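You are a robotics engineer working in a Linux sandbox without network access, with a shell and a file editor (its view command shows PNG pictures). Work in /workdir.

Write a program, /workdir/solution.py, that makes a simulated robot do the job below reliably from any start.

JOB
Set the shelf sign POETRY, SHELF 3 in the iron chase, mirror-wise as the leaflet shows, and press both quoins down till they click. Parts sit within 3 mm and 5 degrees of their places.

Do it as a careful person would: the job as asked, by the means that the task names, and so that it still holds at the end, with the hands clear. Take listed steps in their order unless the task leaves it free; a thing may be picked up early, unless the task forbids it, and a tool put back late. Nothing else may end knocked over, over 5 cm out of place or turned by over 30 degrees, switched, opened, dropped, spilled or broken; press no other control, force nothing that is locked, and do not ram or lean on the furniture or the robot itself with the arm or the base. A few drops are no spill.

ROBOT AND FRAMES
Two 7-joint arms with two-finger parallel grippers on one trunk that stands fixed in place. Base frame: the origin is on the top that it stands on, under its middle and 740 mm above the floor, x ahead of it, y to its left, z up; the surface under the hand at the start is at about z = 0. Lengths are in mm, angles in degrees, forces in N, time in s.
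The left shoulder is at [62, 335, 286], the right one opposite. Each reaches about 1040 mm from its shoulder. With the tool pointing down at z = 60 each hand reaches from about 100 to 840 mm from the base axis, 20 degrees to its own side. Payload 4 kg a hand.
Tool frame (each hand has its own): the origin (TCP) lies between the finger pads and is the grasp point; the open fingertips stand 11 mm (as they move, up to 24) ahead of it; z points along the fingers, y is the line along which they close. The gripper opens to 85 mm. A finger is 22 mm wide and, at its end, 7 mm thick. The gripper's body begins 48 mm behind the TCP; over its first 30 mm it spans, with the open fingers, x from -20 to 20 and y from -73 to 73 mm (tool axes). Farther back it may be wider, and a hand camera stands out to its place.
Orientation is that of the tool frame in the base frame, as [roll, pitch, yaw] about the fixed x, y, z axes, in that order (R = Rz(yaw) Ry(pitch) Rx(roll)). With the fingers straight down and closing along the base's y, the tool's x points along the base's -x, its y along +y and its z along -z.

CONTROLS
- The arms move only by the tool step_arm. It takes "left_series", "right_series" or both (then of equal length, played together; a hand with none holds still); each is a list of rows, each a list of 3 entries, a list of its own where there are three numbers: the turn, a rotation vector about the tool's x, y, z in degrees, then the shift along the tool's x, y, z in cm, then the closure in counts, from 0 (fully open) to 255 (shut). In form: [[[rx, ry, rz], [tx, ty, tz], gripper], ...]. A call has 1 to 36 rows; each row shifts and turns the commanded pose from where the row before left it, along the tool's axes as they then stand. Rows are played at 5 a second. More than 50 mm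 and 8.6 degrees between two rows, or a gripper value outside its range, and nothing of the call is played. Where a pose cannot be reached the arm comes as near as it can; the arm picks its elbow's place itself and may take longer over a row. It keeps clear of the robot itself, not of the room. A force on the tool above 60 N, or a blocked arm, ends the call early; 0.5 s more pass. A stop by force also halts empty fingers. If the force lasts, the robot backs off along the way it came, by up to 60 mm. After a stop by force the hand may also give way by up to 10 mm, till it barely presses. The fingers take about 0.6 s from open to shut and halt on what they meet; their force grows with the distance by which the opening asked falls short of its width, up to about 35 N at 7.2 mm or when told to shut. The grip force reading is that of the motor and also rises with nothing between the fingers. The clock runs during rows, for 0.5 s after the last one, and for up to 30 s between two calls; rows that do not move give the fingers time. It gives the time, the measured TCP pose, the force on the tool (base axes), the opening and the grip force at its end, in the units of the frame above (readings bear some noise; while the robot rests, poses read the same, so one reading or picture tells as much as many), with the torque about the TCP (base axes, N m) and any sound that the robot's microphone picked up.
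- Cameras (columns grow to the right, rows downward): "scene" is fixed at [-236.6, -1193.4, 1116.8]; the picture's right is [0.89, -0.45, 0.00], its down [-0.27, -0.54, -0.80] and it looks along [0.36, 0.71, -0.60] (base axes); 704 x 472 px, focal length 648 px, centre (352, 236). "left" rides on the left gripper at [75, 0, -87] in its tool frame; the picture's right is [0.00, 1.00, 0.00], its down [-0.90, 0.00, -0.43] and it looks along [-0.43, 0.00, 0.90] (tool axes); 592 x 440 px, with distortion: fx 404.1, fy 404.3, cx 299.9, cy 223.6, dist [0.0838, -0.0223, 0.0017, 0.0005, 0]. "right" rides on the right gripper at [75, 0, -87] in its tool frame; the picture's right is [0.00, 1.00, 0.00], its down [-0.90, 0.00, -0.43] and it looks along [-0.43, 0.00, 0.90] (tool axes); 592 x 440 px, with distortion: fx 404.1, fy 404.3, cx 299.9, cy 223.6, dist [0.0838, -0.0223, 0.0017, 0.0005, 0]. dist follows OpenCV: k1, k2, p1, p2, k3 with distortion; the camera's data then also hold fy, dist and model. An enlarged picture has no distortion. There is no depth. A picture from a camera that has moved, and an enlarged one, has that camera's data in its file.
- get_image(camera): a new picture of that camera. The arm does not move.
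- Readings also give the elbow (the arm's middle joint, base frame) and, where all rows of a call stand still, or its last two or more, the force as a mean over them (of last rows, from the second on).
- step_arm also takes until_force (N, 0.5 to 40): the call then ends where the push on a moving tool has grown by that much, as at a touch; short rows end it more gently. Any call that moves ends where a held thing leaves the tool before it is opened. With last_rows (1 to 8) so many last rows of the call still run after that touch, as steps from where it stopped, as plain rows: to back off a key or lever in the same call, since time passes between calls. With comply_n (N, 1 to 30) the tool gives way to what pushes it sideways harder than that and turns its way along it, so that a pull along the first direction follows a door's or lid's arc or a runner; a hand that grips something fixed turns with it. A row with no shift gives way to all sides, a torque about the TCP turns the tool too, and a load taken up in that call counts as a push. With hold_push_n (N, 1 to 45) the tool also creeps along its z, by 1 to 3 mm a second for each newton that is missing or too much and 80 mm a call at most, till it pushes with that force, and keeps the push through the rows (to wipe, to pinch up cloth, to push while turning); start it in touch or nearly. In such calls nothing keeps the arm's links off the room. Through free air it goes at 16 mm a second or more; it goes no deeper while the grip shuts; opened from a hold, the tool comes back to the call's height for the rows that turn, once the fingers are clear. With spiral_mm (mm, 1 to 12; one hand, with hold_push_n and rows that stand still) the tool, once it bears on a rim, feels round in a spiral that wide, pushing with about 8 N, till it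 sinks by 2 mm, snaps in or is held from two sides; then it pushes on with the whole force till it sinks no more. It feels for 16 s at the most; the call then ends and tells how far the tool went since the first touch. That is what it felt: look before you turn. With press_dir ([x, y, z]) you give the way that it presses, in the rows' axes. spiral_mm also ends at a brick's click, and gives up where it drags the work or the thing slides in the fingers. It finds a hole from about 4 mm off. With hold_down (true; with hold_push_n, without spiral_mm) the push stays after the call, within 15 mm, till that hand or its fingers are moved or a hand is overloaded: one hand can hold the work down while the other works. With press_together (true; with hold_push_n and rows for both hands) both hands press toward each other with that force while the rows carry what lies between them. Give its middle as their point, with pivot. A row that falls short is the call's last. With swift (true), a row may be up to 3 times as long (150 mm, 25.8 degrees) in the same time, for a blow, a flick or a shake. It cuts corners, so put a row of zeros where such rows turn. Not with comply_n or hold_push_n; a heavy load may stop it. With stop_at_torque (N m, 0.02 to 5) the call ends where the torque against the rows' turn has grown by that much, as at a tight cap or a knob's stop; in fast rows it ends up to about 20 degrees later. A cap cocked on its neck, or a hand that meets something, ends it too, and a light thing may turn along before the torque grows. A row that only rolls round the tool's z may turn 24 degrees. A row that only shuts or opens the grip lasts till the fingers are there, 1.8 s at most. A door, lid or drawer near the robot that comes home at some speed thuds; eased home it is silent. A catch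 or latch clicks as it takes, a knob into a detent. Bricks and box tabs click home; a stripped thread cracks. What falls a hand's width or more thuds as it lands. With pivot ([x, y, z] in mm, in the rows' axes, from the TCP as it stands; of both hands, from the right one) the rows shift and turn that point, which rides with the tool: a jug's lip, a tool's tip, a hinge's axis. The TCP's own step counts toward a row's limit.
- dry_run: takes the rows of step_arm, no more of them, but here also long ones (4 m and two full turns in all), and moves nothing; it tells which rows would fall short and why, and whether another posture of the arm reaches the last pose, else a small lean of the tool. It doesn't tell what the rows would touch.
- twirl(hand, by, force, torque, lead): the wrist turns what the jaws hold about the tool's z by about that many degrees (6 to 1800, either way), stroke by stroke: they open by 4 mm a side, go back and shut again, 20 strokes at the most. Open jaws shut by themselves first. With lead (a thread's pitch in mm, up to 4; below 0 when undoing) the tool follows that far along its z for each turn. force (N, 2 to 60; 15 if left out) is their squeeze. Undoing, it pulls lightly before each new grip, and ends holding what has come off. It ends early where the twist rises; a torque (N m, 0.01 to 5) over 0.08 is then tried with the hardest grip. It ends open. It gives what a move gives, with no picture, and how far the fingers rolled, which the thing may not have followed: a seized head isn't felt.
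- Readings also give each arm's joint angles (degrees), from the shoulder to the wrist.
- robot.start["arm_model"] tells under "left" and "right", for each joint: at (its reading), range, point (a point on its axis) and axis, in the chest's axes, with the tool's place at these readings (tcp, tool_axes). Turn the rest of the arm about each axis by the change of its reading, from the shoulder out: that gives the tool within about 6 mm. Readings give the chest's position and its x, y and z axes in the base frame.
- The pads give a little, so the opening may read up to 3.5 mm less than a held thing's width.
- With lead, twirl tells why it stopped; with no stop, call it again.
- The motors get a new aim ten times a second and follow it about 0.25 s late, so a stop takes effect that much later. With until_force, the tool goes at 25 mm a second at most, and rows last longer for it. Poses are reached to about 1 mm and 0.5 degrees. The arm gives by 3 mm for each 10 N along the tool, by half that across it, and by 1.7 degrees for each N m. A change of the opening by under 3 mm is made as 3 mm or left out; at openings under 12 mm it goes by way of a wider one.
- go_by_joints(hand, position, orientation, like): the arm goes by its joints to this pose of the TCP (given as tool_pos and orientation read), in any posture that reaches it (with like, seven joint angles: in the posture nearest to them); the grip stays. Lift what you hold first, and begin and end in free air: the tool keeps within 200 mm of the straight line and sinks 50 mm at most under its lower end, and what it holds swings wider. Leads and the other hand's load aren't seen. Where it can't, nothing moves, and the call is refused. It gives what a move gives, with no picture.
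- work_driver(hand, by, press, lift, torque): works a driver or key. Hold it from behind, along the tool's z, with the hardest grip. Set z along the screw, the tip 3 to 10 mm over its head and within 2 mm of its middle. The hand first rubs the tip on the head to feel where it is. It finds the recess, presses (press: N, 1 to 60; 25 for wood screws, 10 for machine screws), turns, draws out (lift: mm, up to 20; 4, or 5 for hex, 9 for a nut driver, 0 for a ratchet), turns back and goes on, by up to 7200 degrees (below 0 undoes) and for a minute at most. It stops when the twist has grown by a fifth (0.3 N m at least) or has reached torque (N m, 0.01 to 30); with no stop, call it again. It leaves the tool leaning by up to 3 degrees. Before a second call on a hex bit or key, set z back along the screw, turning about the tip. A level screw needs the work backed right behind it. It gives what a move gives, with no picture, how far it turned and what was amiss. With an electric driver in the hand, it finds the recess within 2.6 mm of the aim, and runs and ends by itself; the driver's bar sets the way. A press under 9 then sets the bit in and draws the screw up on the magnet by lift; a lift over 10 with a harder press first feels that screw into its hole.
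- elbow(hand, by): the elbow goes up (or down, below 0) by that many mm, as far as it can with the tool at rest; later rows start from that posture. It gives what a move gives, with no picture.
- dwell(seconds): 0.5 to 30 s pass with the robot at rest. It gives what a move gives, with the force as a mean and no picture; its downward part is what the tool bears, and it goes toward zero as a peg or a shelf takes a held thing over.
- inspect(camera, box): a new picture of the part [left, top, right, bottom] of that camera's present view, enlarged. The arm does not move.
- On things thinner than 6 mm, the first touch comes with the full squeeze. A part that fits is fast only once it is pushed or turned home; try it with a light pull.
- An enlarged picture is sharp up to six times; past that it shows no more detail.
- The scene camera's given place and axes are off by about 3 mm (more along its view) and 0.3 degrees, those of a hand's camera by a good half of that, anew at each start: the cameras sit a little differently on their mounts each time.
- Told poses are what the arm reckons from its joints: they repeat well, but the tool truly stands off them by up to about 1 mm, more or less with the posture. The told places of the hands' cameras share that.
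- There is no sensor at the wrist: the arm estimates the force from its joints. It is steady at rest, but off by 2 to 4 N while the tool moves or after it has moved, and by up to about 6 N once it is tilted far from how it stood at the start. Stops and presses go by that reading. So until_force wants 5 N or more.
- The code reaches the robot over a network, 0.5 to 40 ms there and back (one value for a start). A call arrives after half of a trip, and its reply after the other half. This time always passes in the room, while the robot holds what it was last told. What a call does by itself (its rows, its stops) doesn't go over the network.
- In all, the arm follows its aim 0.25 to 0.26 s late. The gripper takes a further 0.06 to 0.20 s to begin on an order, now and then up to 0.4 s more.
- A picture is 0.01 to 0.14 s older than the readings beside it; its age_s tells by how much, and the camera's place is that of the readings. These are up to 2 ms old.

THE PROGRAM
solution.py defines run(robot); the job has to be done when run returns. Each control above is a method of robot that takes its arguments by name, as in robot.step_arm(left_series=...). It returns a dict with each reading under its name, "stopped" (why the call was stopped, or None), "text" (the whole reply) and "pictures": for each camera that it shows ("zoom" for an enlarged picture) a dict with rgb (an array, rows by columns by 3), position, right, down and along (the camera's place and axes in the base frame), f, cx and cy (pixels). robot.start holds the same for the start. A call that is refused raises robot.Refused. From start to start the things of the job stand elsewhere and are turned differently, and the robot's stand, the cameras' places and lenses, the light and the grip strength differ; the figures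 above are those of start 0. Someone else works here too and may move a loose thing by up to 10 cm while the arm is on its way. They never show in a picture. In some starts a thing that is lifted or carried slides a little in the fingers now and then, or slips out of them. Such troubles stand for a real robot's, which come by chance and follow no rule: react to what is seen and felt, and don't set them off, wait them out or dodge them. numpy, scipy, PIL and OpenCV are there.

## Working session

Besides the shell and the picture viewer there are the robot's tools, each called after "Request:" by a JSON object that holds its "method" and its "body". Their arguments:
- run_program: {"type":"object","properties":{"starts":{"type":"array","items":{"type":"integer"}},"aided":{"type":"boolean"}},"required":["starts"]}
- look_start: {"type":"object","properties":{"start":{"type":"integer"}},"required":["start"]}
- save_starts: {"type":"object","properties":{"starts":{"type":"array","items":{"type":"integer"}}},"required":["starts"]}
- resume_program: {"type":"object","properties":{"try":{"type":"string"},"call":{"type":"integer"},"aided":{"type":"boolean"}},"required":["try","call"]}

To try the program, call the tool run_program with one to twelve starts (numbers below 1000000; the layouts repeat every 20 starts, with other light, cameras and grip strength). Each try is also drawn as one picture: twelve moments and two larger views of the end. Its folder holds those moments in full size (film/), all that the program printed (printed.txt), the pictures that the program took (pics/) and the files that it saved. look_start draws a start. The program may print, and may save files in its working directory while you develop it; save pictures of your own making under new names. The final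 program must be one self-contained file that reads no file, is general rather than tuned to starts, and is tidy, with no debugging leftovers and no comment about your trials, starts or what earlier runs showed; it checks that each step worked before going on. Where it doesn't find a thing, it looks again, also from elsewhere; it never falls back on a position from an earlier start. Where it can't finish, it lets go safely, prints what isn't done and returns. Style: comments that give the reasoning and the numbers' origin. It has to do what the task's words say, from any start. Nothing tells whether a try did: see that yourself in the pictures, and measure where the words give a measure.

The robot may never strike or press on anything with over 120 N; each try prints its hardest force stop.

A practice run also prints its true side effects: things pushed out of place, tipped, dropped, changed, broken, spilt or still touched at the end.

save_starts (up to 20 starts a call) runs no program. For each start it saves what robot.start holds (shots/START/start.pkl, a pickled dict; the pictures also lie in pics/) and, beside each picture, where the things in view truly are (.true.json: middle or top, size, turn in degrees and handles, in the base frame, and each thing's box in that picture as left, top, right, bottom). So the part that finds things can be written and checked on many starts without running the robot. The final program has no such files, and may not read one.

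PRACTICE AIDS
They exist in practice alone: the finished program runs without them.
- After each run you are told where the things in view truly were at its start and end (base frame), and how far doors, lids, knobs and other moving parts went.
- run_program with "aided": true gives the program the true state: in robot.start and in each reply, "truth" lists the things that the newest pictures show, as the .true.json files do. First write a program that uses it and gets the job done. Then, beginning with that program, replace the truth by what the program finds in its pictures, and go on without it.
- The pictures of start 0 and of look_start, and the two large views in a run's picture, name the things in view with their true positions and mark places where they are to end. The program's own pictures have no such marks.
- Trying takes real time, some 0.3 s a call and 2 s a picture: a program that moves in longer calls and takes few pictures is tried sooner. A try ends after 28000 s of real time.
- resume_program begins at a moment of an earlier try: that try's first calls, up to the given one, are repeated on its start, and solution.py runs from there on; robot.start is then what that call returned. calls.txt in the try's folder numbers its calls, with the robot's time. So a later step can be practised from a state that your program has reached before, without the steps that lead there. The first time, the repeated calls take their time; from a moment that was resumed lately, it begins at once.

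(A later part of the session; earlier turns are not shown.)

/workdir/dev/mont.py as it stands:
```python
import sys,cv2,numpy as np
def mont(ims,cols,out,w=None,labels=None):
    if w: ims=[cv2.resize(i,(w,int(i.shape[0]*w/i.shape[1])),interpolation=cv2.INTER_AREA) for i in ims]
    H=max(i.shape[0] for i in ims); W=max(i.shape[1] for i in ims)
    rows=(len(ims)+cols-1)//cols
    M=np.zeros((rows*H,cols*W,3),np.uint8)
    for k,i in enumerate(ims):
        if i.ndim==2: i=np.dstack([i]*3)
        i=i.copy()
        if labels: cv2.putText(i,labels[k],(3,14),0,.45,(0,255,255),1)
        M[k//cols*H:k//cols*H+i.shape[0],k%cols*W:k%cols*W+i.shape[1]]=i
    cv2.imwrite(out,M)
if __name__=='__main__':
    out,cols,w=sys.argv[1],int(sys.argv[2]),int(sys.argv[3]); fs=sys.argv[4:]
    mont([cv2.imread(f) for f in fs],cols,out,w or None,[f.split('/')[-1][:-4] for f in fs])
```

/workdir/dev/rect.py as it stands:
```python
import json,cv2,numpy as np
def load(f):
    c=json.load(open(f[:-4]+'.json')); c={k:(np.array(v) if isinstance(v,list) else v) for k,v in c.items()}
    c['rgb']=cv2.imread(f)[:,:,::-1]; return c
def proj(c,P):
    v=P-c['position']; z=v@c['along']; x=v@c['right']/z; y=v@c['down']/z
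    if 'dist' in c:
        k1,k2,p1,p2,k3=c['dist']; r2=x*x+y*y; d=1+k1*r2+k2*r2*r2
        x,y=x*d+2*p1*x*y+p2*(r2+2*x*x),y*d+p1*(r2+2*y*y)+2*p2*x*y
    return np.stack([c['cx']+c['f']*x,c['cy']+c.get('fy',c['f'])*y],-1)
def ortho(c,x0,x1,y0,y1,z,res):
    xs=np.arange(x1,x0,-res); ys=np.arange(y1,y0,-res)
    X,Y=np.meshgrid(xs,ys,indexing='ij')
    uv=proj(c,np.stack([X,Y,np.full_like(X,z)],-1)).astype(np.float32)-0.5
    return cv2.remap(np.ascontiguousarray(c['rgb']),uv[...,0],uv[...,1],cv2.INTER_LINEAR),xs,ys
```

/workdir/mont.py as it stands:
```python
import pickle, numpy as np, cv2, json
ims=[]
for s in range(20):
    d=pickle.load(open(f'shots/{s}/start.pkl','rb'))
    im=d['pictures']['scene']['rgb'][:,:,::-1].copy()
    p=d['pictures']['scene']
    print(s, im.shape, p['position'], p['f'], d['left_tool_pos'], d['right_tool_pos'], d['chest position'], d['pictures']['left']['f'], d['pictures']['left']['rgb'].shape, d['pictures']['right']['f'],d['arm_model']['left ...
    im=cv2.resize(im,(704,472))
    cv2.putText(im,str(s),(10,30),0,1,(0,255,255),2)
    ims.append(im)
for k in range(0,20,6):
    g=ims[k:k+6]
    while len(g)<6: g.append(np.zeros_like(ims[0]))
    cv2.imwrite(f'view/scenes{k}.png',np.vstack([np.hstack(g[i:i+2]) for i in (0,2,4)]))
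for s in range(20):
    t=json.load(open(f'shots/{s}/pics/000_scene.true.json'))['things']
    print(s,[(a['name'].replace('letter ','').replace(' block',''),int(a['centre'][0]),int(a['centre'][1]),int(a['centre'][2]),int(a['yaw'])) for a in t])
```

View /workdir/view/a.png

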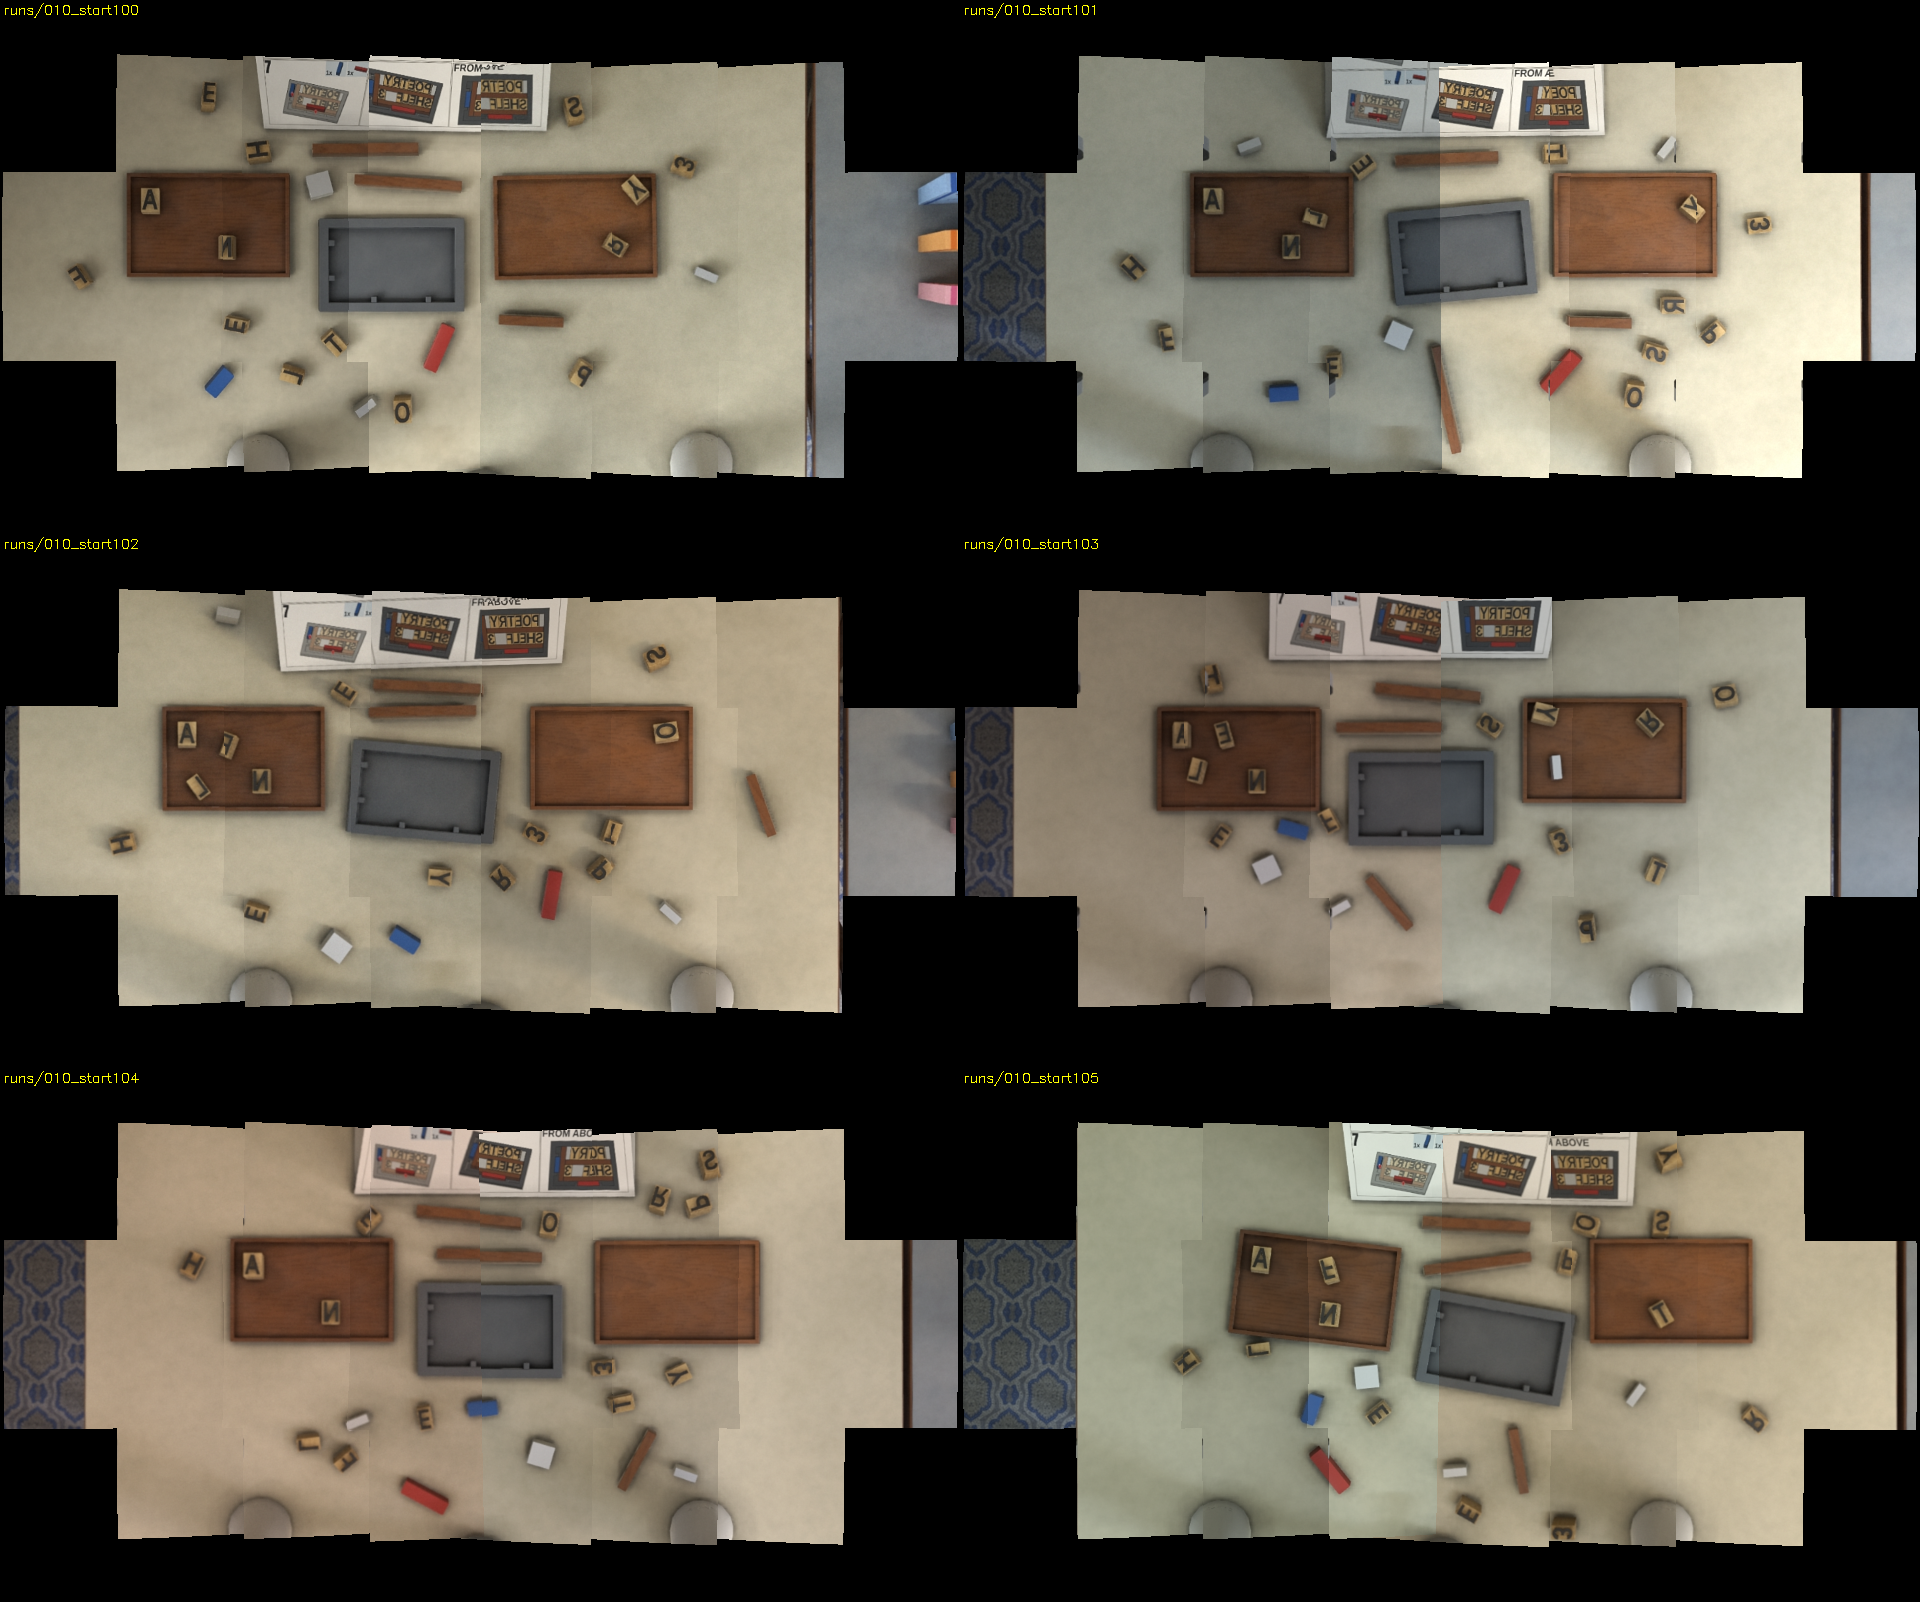

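View /workdir/view/b.png

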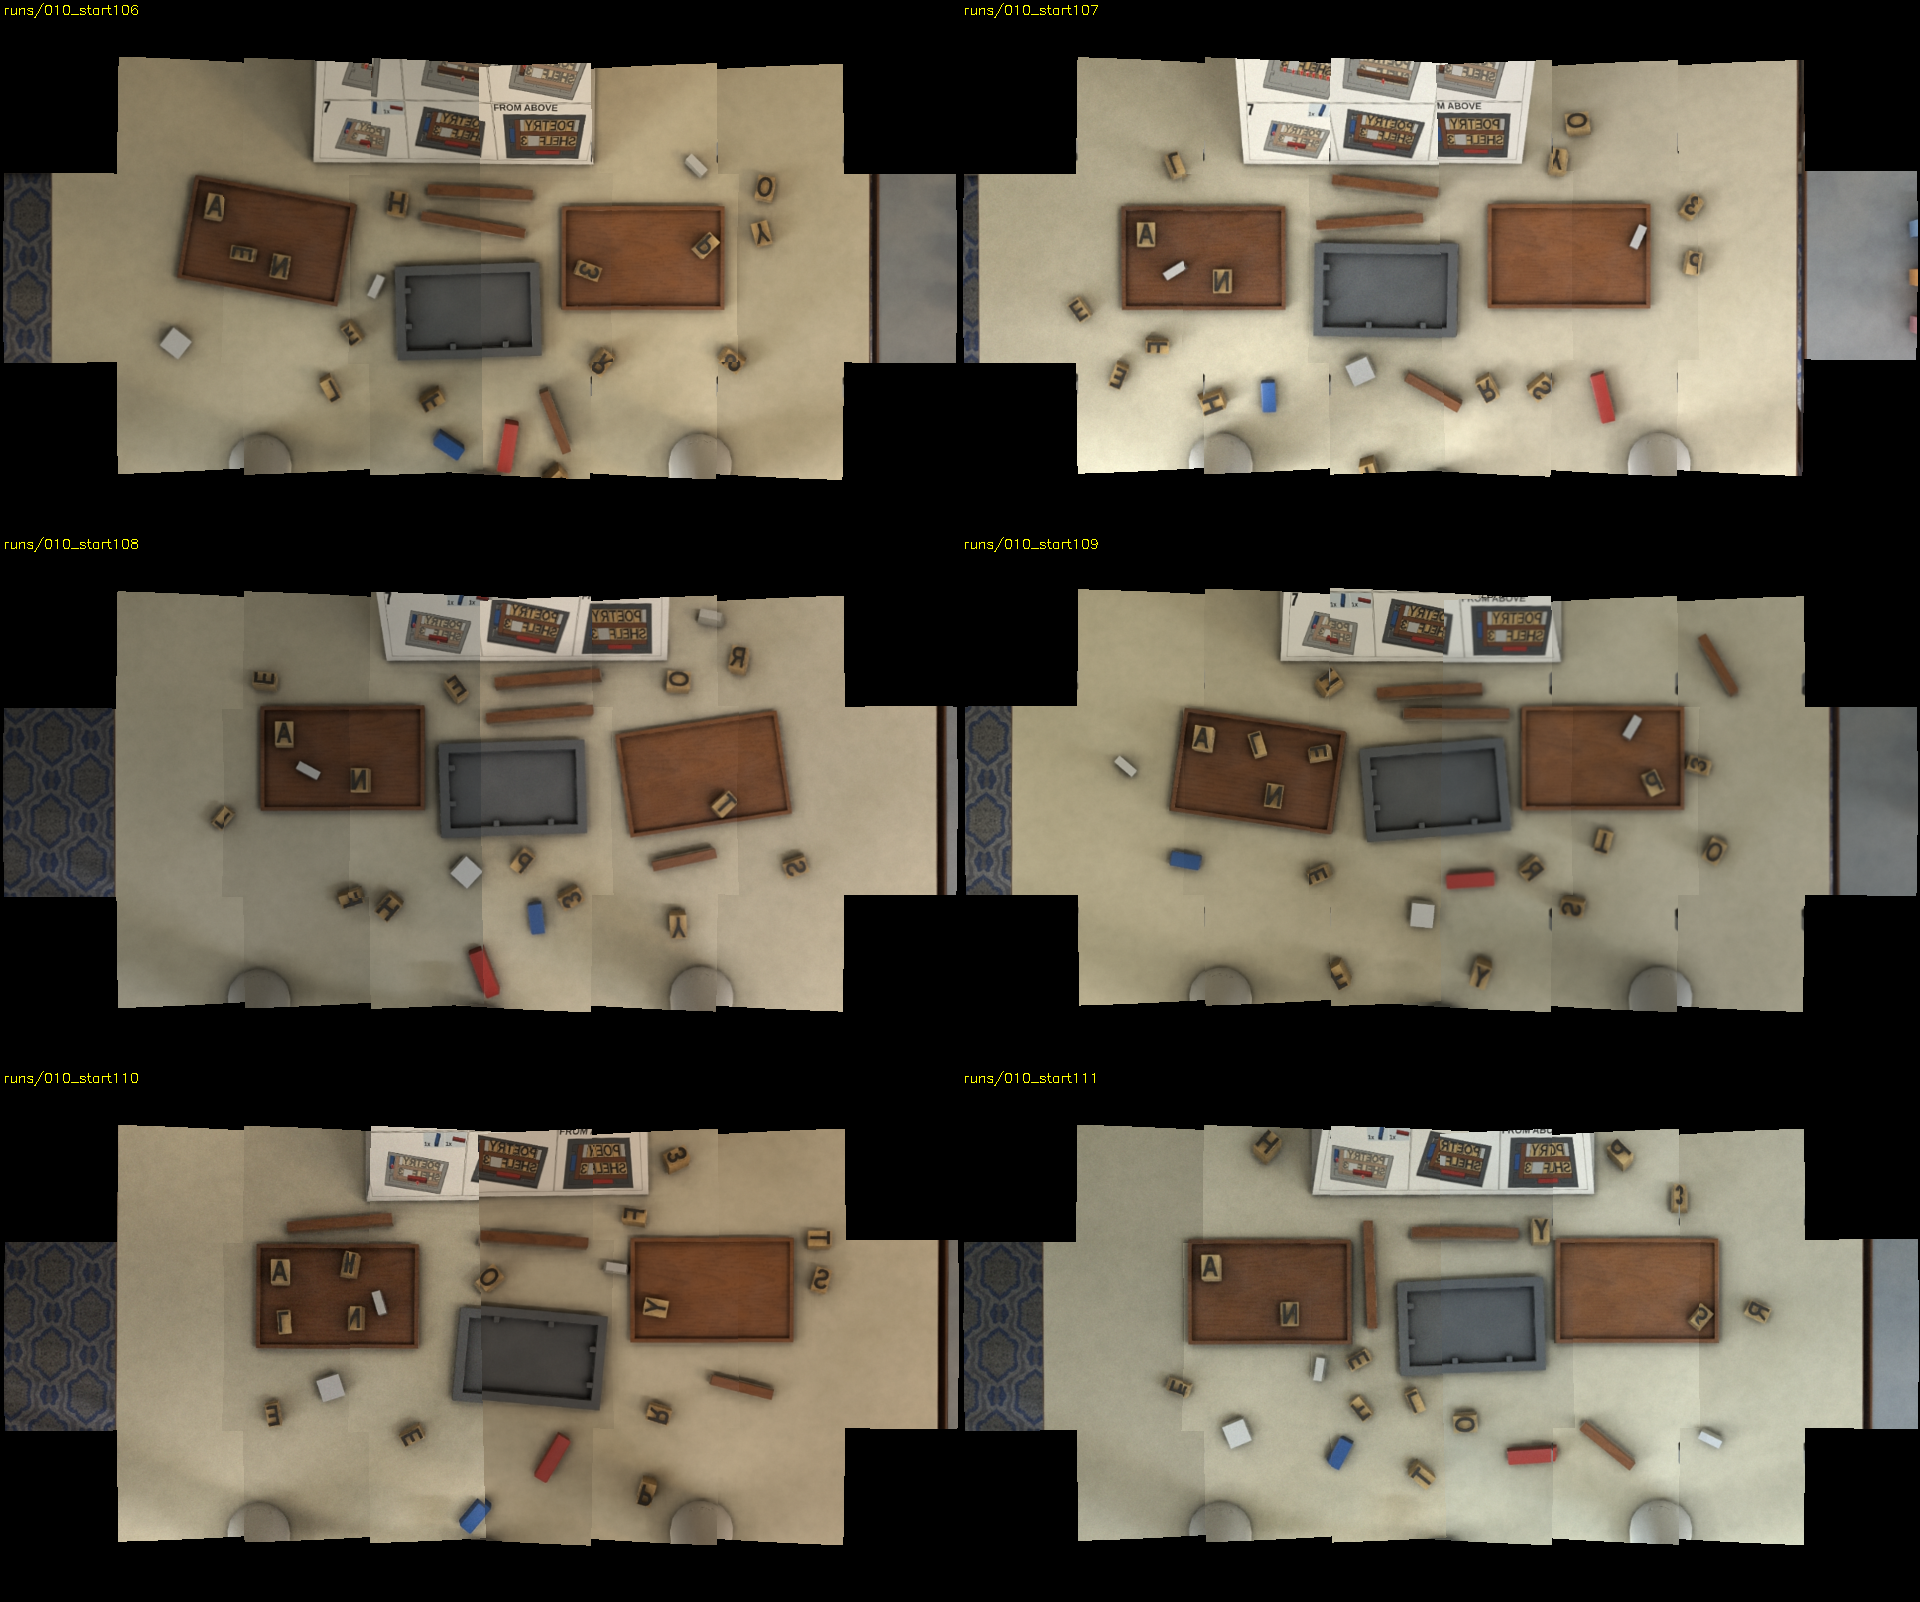

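```bash
cd /workdir; ls runs/00[5-9]_start12/pics | grep -c png; ls runs/00[5-9]_start12/pics/*zoom.png | tr '\n' ' '; python3 dev/mont.py view/a.png 3 0 shots/0/pics/000_scene.png shots/3/pics/000_scene.png shots/7/pics/000_scene.png; python3 -c "
import json
t=json.load(open('shots/0/pics/000_scene.true.json'));print(json.dumps(t)[:1500])"
```

```text
92
runs/005_start12/pics/006_zoom.png runs/005_start12/pics/007_zoom.png runs/005_start12/pics/008_zoom.png runs/005_start12/pics/009_zoom.png runs/005_start12/pics/012_zoom.png runs/005_start12/pics/013_zoom.png runs/005_start12/pics/014_zoom.png runs/005_start12/pics/015_zoom.png runs/005_start12/pics/018_zoom.png runs/005_start12/pics/019_zoom.png runs/006_start12/pics/006_zoom.png runs/006_start12/pics/007_zoom.png runs/006_start12/pics/010_zoom.png runs/006_start12/pics/011_zoom.png runs/006_start12/pics/014_zoom.png runs/006_start12/pics/015_zoom.png runs/006_start12/pics/019_zoom.png runs/006_start12/pics/020_zoom.png runs/006_start12/pics/023_zoom.png runs/006_start12/pics/024_zoom.png runs/006_start12/pics/029_zoom.png runs/006_start12/pics/033_zoom.png runs/006_start12/pics/035_zoom.png runs/006_start12/pics/037_zoom.png runs/006_start12/pics/039_zoom.png runs/006_start12/pics/041_zoom.png runs/006_start12/pics/044_zoom.png runs/006_start12/pics/046_zoom.png runs/007_start12/pics/006_zoom.png runs/007_start12/pics/007_zoom.png runs/007_start12/pics/008_zoom.png runs/007_start12/pics/009_zoom.png runs/007_start12/pics/012_zoom.png runs/007_start12/pics/015_zoom.png runs/007_start12/pics/016_zoom.png runs/008_start12/pics/076_zoom.png runs/008_start12/pics/081_zoom.png runs/008_start12/pics/083_zoom.png runs/008_start12/pics/085_zoom.png runs/008_start12/pics/098_zoom.png runs/008_start12/pics/117_zoom.png runs/009_start12/pics/045_zoom.png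 runs/009_start12/pics/054_zoom.png runs/009_start12/pics/061_zoom.png runs/009_start12/pics/065_zoom.png runs/009_start12/pics/069_zoom.png runs/009_start12/pics/071_zoom.png runs/009_start12/pics/080_zoom.png runs/009_start12/pics/084_zoom.png runs/009_start12/pics/105_zoom.png {"time_s": 0.0, "things": [{"name": "iron chase", "centre": [365.0, 130.0, 8.0], "size": [217.0, 139.0, 15.0], "yaw": -90.0, "tilt": 0, "foot_top_z": [0.0, 15.0], "box": [319, 210, 369, 270]}, {"name": "narrow quad", "centre": [153.0, 169.0, 9.0], "size": [12.0, 34.0, 17.0], "yaw": 36.0, "tilt": 0, "foot_top_z": [0.0, 17.0], "box": [247, 246, 260, 257]}, {"name": "letter p block", "centre": [201.0, -149.0, 12.0], "size": [22.0, 34.0, 23.0], "yaw": -122.0, "tilt": 0, "foot_top_z": [0.0, 23.0], "box": [310, 312, 325, 325]}, {"name": "letter o block", "centre": [149.0, 113.0, 12.0], "size": [25.0, 34.0, 23.0], "yaw": 93.0, "tilt": 0, "foot_top_z": [0.0, 23.0], "box": [251, 255, 267, 270]}, {"name": "letter e block", "centre": [616.0, 404.0, 12.0], "size": [20.0, 34.0, 23.0], "yaw": 86.0, "tilt": 0, "foot_top_z": [0.0, 23.0], "box": [357, 165, 366, 176]}, {"name": "letter t block", "centre": [249.0, 217.0, 12.0], "size": [22.0, 34.0, 23.0], "yaw": -47.0, "tilt": 0, "foot_top_z": [0.0, 23.0], "box": [273, 226, 283, 239]}, {"name": "letter r block", "centre": [391.0, -201.0, 18.0], "size": [23.0, 34.0, 23.0], "yaw": 149.0, "tilt": 0, "foot_top_z": [6.0, 29.0], "box": [391, 297, 401, 313]}, {"name": "letter y block", "centre": [472.0, -232.0, 18.0], "size": [24.0, 34.0, 23.0], "yaw": 132.0, "tilt": 0, "foot_top_z": [6.0, 29.0], "box": [424, 294, 438, 311]}, {"name": "narrow quad", "centre": [347.0, -337.0, 9.0], "size": [12.0, 34.0, 17.0], "yaw": 157.0, "tilt": 0, "foot_top_z": [0.0
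```

View /workdir/view/a.png

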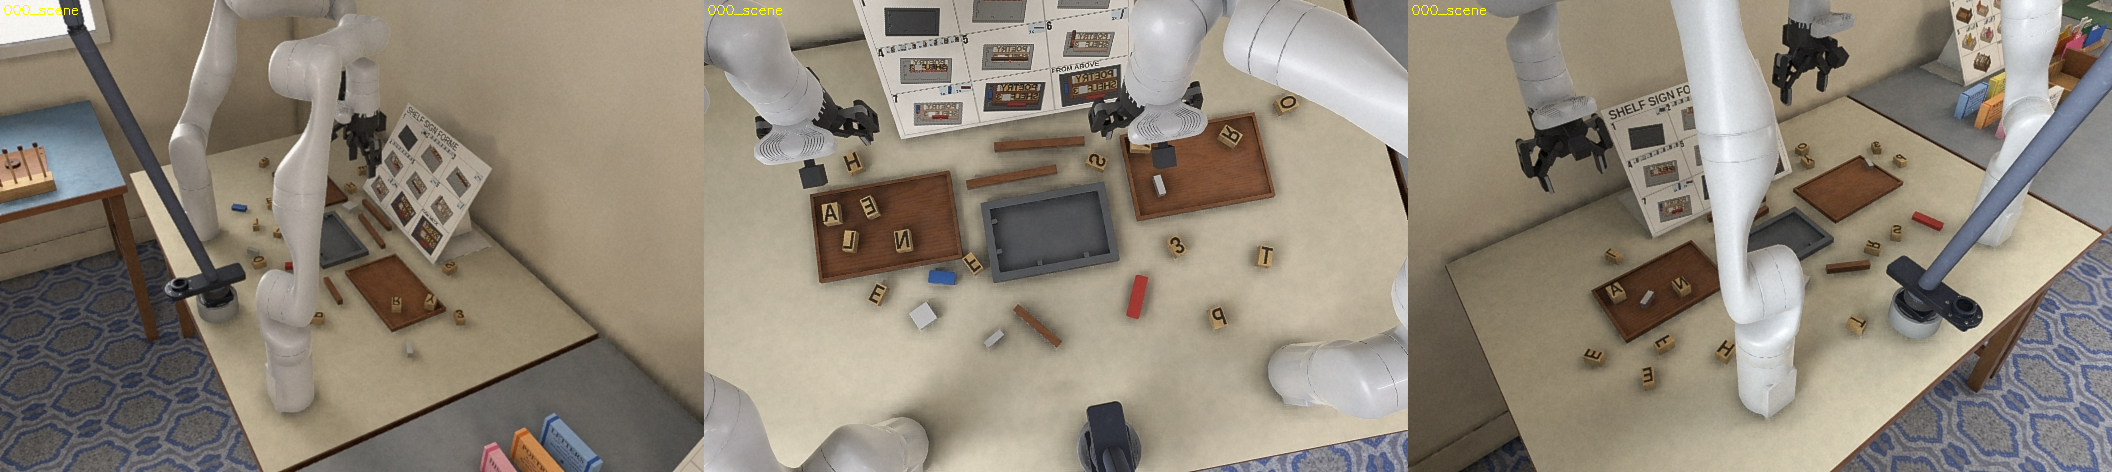

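```bash
cd /workdir; python3 - <<'E'
import pickle,cv2,sys,numpy as np
sys.path.insert(0,'dev')
from rect import *
from mont import mont
np.set_printoptions(suppress=True,precision=1)
c=load('shots/0/pics/000_scene.png')
def ray(c,u,v): return c['along']+c['right']*(u-c['cx'])/c['f']+c['down']*(v-c['cy'])/c['f']
def hit(c,u,v,ax,val):
    d=ray(c,u,v); return c['position']+d*(val-c['position'][ax])/d[ax]
br=hit(c,437,263,2,0); bl=hit(c,366,183,2,0); print(br,bl,hit(c,492,168,1,br[1]),hit(c,408,103,1,bl[1]))
im=c['rgb'][90:280,350:520,::-1]; cv2.imwrite('view/b.png',cv2.resize(im,None,fx=4,fy=4,interpolation=cv2.INTER_CUBIC))
ims=[]
for s in range(100,112):
    d=pickle.load(open(f'runs/010_start{s}/data.pkl','rb'))
    for x in d:
        if 'fing' in x[0]:
            h=x[0].split('_')[0]; z=x[1]
            from scipy.spatial.transform import Rotation as Rot
            R=Rot.from_euler('xyz',x[2][h+'_orientation'],degrees=True).as_matrix(); p=np.array(x[2][h+'_tool_pos'])
            print(s,h,x[2][h+'_opening'],R.T@(z['position']-p),np.round(R.T@z['along'],4)*100,z['f'],z['cx'],z['cy'])
            if h=='left': ims.append(z['rgb'][60:330,:,::-1])
mont(ims,3,'view/a.png')
E
```

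```text
[582.3 -86.8   0. ] [599.2 356.7   0. ] [723.7 -86.8 260.3] [740.5 356.7 247.7]
100 left 48.4 [ 74.8   1.3 -87.6] [-43.1  -0.2  90.2] 806.4 295.9 4.6
100 right 48.0 [ 75.    0.3 -86.8] [-43.    0.   90.3] 806.4 295.9 4.6
101 left 48.4 [ 76.2   1.2 -86.7] [-43.2   0.1  90.2] 806.4 295.9 4.6
101 right 48.0 [ 75.1  -0.2 -86.6] [-42.9  -0.   90.3] 806.4 295.9 4.6
102 left 48.2 [ 76.5  -0.3 -86.7] [-43.1   0.   90.2] 806.4 295.9 4.6
102 right 47.9 [ 74.8  -0.5 -86.5] [-43.    0.1  90.3] 806.4 295.9 4.6
103 left 48.3 [ 75.3   1.5 -87.2] [-42.9  -0.   90.3] 806.4 295.9 4.6
103 right 48.0 [ 75.3   0.2 -86.8] [-43.1  -0.1  90.2] 806.4 295.9 4.6
104 left 48.5 [ 76.3  -1.1 -87.1] [-43.1  -0.   90.2] 806.4 295.9 4.6
104 right 48.0 [ 74.8  -0.5 -86.5] [-43.    0.1  90.3] 806.4 295.9 4.6
105 left 48.4 [ 74.3  -1.6 -87.2] [-43.1  -0.1  90.2] 806.4 295.9 4.6
105 right 48.0 [ 74.7   0.1 -86.7] [-43.    0.1  90.3] 806.4 295.9 4.6
106 left 48.3 [ 76.1   0.2 -87.1] [-43.1   0.1  90.2] 806.4 295.9 4.6
106 right 48.3 [ 75.4  -0.1 -86.9] [-42.9  -0.2  90.3] 806.4 295.9 4.6
107 left 48.3 [ 75.4   1.6 -87.4] [-43.   -0.1  90.3] 806.4 295.9 4.6
107 right 48.3 [ 75.    0.1 -86.7] [-43.    0.1  90.3] 806.4 295.9 4.6
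108 left 48.5 [ 75.1   1.5 -87.6] [-43.   -0.1  90.3] 806.4 295.9 4.6
108 right 48.5 [ 75.    0.2 -87.1] [-43.1   0.   90.2] 806.4 295.9 4.6
109 left 48.3 [ 75.6  -1.8 -86.9] [-42.9   0.   90.3] 806.4 295.9 4.6
109 right 48.3 [ 74.5  -0.2 -86.8] [-43.1  -0.1  90.2] 806.4 295.9 4.6
110 left 48.5 [ 74.2   1.4 -87.8] [-42.9  -0.1  90.3] 806.4 295.9 4.6
110 right 48.5 [ 74.6   0.6 -86.8] [-43.2   0.1  90.2] 806.4 295.9 4.6
111 left 48.3 [ 73.9   1.5 -87.7] [-42.9  -0.1  90.3] 806.4 295.9 4.6
111 right 47.9 [ 75.    0.4 -86.5] [-43.2   0.   90.2] 806.4 295.9 4.6
```

View /workdir/view/a.png

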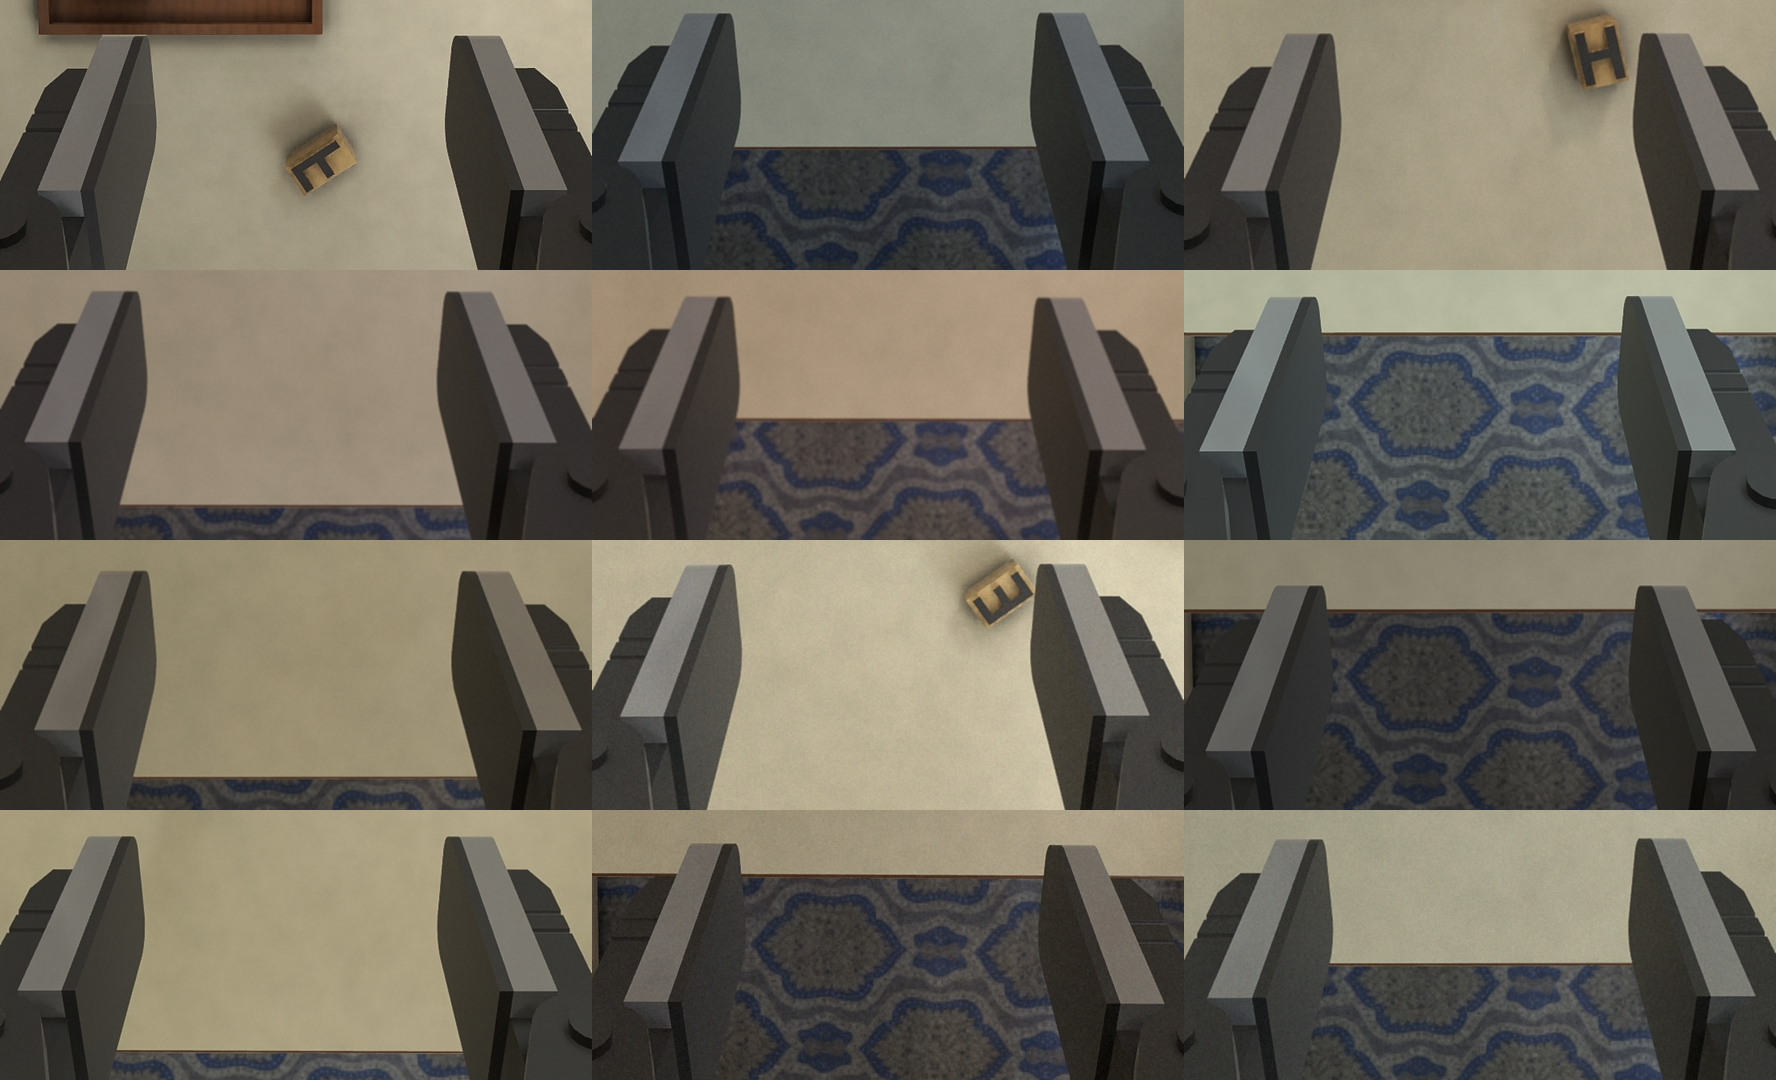

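```bash
cd /workdir; python3 - <<'E'
import pickle,numpy as np
from scipy.spatial.transform import Rotation as Rot
np.set_printoptions(suppress=True,precision=2,linewidth=200)
for s in range(0,8):
    d=pickle.load(open(f'shots/{s}/start.pkl','rb'))
    o=[]
    for h in('left','right'):
        z=d['pictures'][h]; R=Rot.from_euler('xyz',d[h+'_orientation'],degrees=True).as_matrix(); p=np.array(d[h+'_tool_pos'])
        o+=[R.T@(z['position']-p),R.T@z['along']*100,z['f'],z['cx']]
    print(s,*o)
print(d['arm_model']['left']); print(d['left_tool_pos'],d['left_joint angles'])
E
grep -n "grip left\|grip right" runs/010_start100/printed.txt; grep -n "go left" runs/010_start100/printed.txt | tail -3
```

```text
0 [ 76.25  -0.57 -87.53] [-43.04  -0.2   90.27] 404.1 299.9 [ 74.9   0.2 -86.6] [-43.06  -0.13  90.26] 404.1 299.9
1 [ 76.85  -0.55 -87.63] [-42.87  -0.03  90.35] 404.1 299.9 [ 74.9   0.6 -86.6] [-42.94   0.03  90.32] 404.1 299.9
2 [ 75.9   -1.87 -87.3 ] [-42.98  -0.03  90.29] 404.1 299.9 [ 75.35   0.21 -86.57] [-43.03  -0.04  90.28] 404.1 299.9
3 [ 76.6   -0.97 -87.4 ] [-43.06   0.01  90.25] 404.1 299.9 [ 75.1   0.3 -86.5] [-43.13   0.03  90.22] 404.1 299.9
4 [ 73.45   0.13 -87.67] [-43.02  -0.08  90.28] 404.1 299.9 [ 75.15  -0.2  -86.63] [-42.99  -0.04  90.3 ] 404.1 299.9
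5 [ 75.2  -1.7 -87.3] [-43.12  -0.06  90.23] 404.1 299.9 [ 75.35   0.13 -86.73] [-43.04  -0.07  90.27] 404.1 299.9
6 [ 75.2   2.  -87.4] [-43.04   0.05  90.27] 404.1 299.9 [ 74.65  -0.45 -86.73] [-42.95   0.05  90.31] 404.1 299.9
7 [ 75.6  -1.2 -87.5] [-43.1    0.08  90.24] 404.1 299.9 [ 75.35   0.28 -86.77] [-43.17   0.01  90.2 ] 404.1 299.9
{'at': [15.82, 16.24, 41.65, 94.46, -11.16, 73.54, -152.16], 'range': [[-175.0, 175.0], [-126.0, 126.0], [-175.0, 175.0], [2.0, 145.0], [-175.0, 175.0], [-117.0, 117.0], [-175.0, 175.0]], 'point': [[60.0, 330.0, -128.3], [61.5, 335.2, 0.0], [119.8, 325.3, 202.0], [179.0, 303.5, 402.8], [358.4, 391.3, 342.6], [448.3, 438.6, 312.7], [448.4, 438.5, 145.2]], 'axis': [[0.0, 0.0, -1.0], [0.2727, 0.9621, 0.0], [0.2691, -0.0763, 0.9601], [-0.4101, 0.8929, 0.1858], [0.8479, 0.4483, -0.2831], [-0.4674, 0.8841, 0.0003], [0.0001, 0.0004, -1.0]], 'slides': [False, False, False, False, False, False, False], 'tcp': [448.4, 438.6, 3.2], 'tool_axes': [[-1.0, -0.0004, -0.0001], [-0.0004, 1.0, 0.0004], [0.0001, 0.0004, -1.0]]}
[448.4, 438.6, 288.9] [15.8, 16.2, 41.6, 94.5, -11.2, 73.5, -152.2]
11:grip left 0 op 85.0 0.0 [379.6, 399.7, 339.9] F [0.4, -0.8, 1.8] t 17.1 None
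15:grip left 112 op 48.4 0.0 [359.6, 490.1, 339.6] F [-0.3, 1.0, 2.3] t 25.3 None
16:grip right 0 op 85.0 0.1 [379.6, -400.2, 340.0] F [-1.4, 1.0, 0.2] t 26.1 None
20:grip right 112 op 48.0 0.2 [360.2, -489.1, 340.1] F [-0.9, 2.1, -0.9] t 34.2 None
12:go left [360 110 340] err [-1.  -0.5  0.1] [ 0.3  -0.09 -0.06] F [-0.5, 0.7, 1.2] op 85.0 0.0 j [ 27.   2.   8. 103. -22.  70.  78.] None t 19.3 
13:go left [360 300 340] err [-0.9  0.4 -0.6] [ 0.   -0.19  0.07] F [1.3, 0.2, -0.9] op 85.0 0.2 j [  8.   0.  25. 105. -21.  82. 111.] None t 21.0 
14:go left [360 490 340] err [ 0.5 -1.3 -0.6] [ 0.1  -0.19 -0.03] F [-0.6, 1.1, 2.1] op 85.0 0.1 j [-15.  15.  37.  90. -22.  96. 143.] None t 23.4 
```

```bash
cd /workdir; python3 - <<'E'
import pickle,numpy as np,re,json
from scipy.spatial.transform import Rotation as Rot
np.set_printoptions(suppress=True,precision=1,linewidth=200)
import sys; sys.path.insert(0,'dev')
for s in range(100,106):
    d=pickle.load(open(f'runs/010_start{s}/data.pkl','rb'))
    T=open(f'runs/010_start{s}/printed.txt').read().splitlines()
    for h in('left','right'):
        L=[l for l in T if l.startswith('go '+h)][-3:]
        P=[x[1] for x in d if x[0]==h]; o=[]
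        for l,c in zip(L,P):
            a=re.findall(r'\[([^\]]*)\]',l); p=np.array(a[0].split(),float)+np.array(a[1].split(),float)
            al,dn,rt=c['along'],c['down'],c['right']
            x=-.43*al-.903*dn; z=.903*al-.43*dn
            o.append(c['position']-75*x+86.8*z-p)
        print(s,h,*o)
E
head -c 900 runs/010_start100/calls.txt
```

```text
100 left [-0.9  0.9  0.9] [-1.1  0.6  0.5] [-1.1  0.8  1. ]
100 right [ 0.4 -0.1  0.1] [ 0.2 -0.   0. ] [ 0.4 -0.  -0. ]
101 left [-1.2 -0.9  0.4] [-1.4 -0.7  0.4] [-1.3 -0.8  0.5]
101 right [ 0.5  0.3 -0.1] [-0.1  0.2  0. ] [-0.1  0.4 -0.2]
102 left [ 0.1 -1.3  0.6] [ 0.4 -1.3  0.8] [ 0.3 -1.3  0.5]
102 right [-0.3  0.1 -0.3] [-0.1  0.1 -0.1] [-0.3 -0.1 -0.3]
103 left [-1.4 -0.2  0.5] [-1.5 -0.4  0.4] [-1.5 -0.2  0.3]
103 right [-0.  0. -0.] [ 0.1 -0.2 -0.2] [-0.1  0.1 -0.1]
104 left [ 1.4 -1.   0.9] [ 1.1 -0.9  0.8] [ 1.2 -1.   0.7]
104 right [-0.6 -0.2 -0.3] [-0.9 -0.4  0.1] [-0.3 -0.1 -0.2]
105 left [1.8 0.9 0.8] [1.5 0.9 0.7] [1.6 0.9 0.6]
105 right [-0.1 -0.4 -0.4] [ 0.1 -0.3 -0.1] [ 0.2 -0.3 -0.2]
1 1.1 s step_arm
2 4.1 s step_arm
3 7.1 s step_arm
4 10.0 s step_arm
5 10.9 s step_arm
6 13.7 s step_arm
7 15.0 s step_arm
8 16.3 s step_arm
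9 17.1 s step_arm
10 19.3 s step_arm
11 19.3 s get_image
12 21.0 s step_arm
13 21.1 s get_image
14 23.4 s step_arm
15 23.4 s get_image
16 25.3 s step_arm
17 25.3 s inspect
18 26.1 s step_arm
19 28.9 s step_arm
20 29.0 s get_image
21 30.7 s step_arm
22 30.7 s get_image
23 33.0 s step_arm
24 33.0 s get_image
25 34.2 s step_arm
26 34.2 s inspect
27 34.3 s dry_run
28 34.3 s dry_run
29 34.3 s dry_run
30 34.4 s dry_run
31 34.4 s dry_run
```

```bash
cd /workdir; cat > dev/colstat.py <<'E'
import pickle,cv2,sys,numpy as np,json,glob
sys.path.insert(0,'dev')
from rect import *
from mont import mont
np.set_printoptions(suppress=True,precision=2,linewidth=200)
def truth(n):
    T={}
    for f in glob.glob(f'shots/{n%20}/pics/*.true.json'):
        for t in json.load(open(f))['things']: T[(t['name'],tuple(t['centre']))]=t
    return list(T.values())
if __name__=='__main__':
  ims=[];S={}
  for s in range(100,112):
    d=pickle.load(open(f'runs/010_start{s}/data.pkl','rb'))
    P=[x[1] for x in d if x[0] in('left','right')]
    for k,c in enumerate(P):
        L=np.log(cv2.GaussianBlur(c['rgb'].astype(np.float32),(0,0),1)+8)
        F=np.dstack([L[...,0]-L[...,1],L[...,1]-L[...,2],L[...,1]])
        top=F[:285].reshape(-1,3); 
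        H,xe,ye=np.histogram2d(top[:,0],top[:,1],bins=(60,60),range=((-.2,.4),(-.1,.5)),weights=np.exp(top[:,2])); H=cv2.GaussianBlur(H,(0,0),1.5)
        i,j=np.unravel_index(H.argmax(),H.shape); m=(abs(top[:,0]-xe[i])<.03)&(abs(top[:,1]-ye[j])<.03); t0=np.median(top[m],0)
        F-=t0
        if k in(0,3) and s in(101,103,106,107,108,110): ims.append(np.clip(np.dstack([F[...,2]*100+128,F[...,1]*300+128,F[...,0]*300+128]),0,255).astype(np.uint8))
        if k in (0,1,3,4):
          S.setdefault('table0',[]).append(t0)
          for t in truth(s):
            p=np.array(t['centre'],float); p[2]=t['foot_top_z'][1]; nm=t['name']
            if 'letter' in nm:
                a=np.radians(t['yaw']); p[:2]+=np.array([-np.sin(a),np.cos(a)])*15.5; p[2]-=3; nm='letter'
            u,v=proj(c,p)
            if 5<u<586 and 5<v<280: S.setdefault(nm,[]).append(F[int(v),int(u)])
  for k,v in S.items(): print(k,len(v),*np.percentile(v,[0,5,50,95,100],axis=0).T)
  mont(ims,3,'view/a.png')
E
python3 dev/colstat.py
```

```text
table0 48 [-0.02 -0.01  0.05  0.11  0.13] [0.08 0.1  0.15 0.22 0.22] [4.81 4.89 5.03 5.27 5.32]
iron chase 28 [-0.09 -0.08 -0.07 -0.06 -0.05] [-0.17 -0.17 -0.15 -0.14 -0.13] [-0.67 -0.64 -0.55 -0.49 -0.48]
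letter 136 [-0.    0.01  0.09  0.16  0.18] [-0.07 -0.04  0.1   0.23  0.27] [-1.22 -0.95 -0.43 -0.13 -0.05]
long reglet 28 [0.24 0.3  0.33 0.36 0.37] [0.06 0.16 0.2  0.23 0.25] [-0.86 -0.85 -0.76 -0.68 -0.54]
narrow quad 23 [-0.06 -0.06 -0.04 -0.02 -0.02] [-0.16 -0.15 -0.12 -0.07 -0.06] [-0.04 -0.02  0.09  0.25  0.27]
word space block 19 [-0.06 -0.06 -0.05 -0.04 -0.03] [-0.16 -0.15 -0.13 -0.11 -0.1 ] [-0.01  0.02  0.16  0.22  0.24]
figure three block 2 [0.06 0.06 0.08 0.09 0.1 ] [0.03 0.03 0.07 0.1  0.11] [-1.01 -1.   -0.85 -0.7  -0.69]
```

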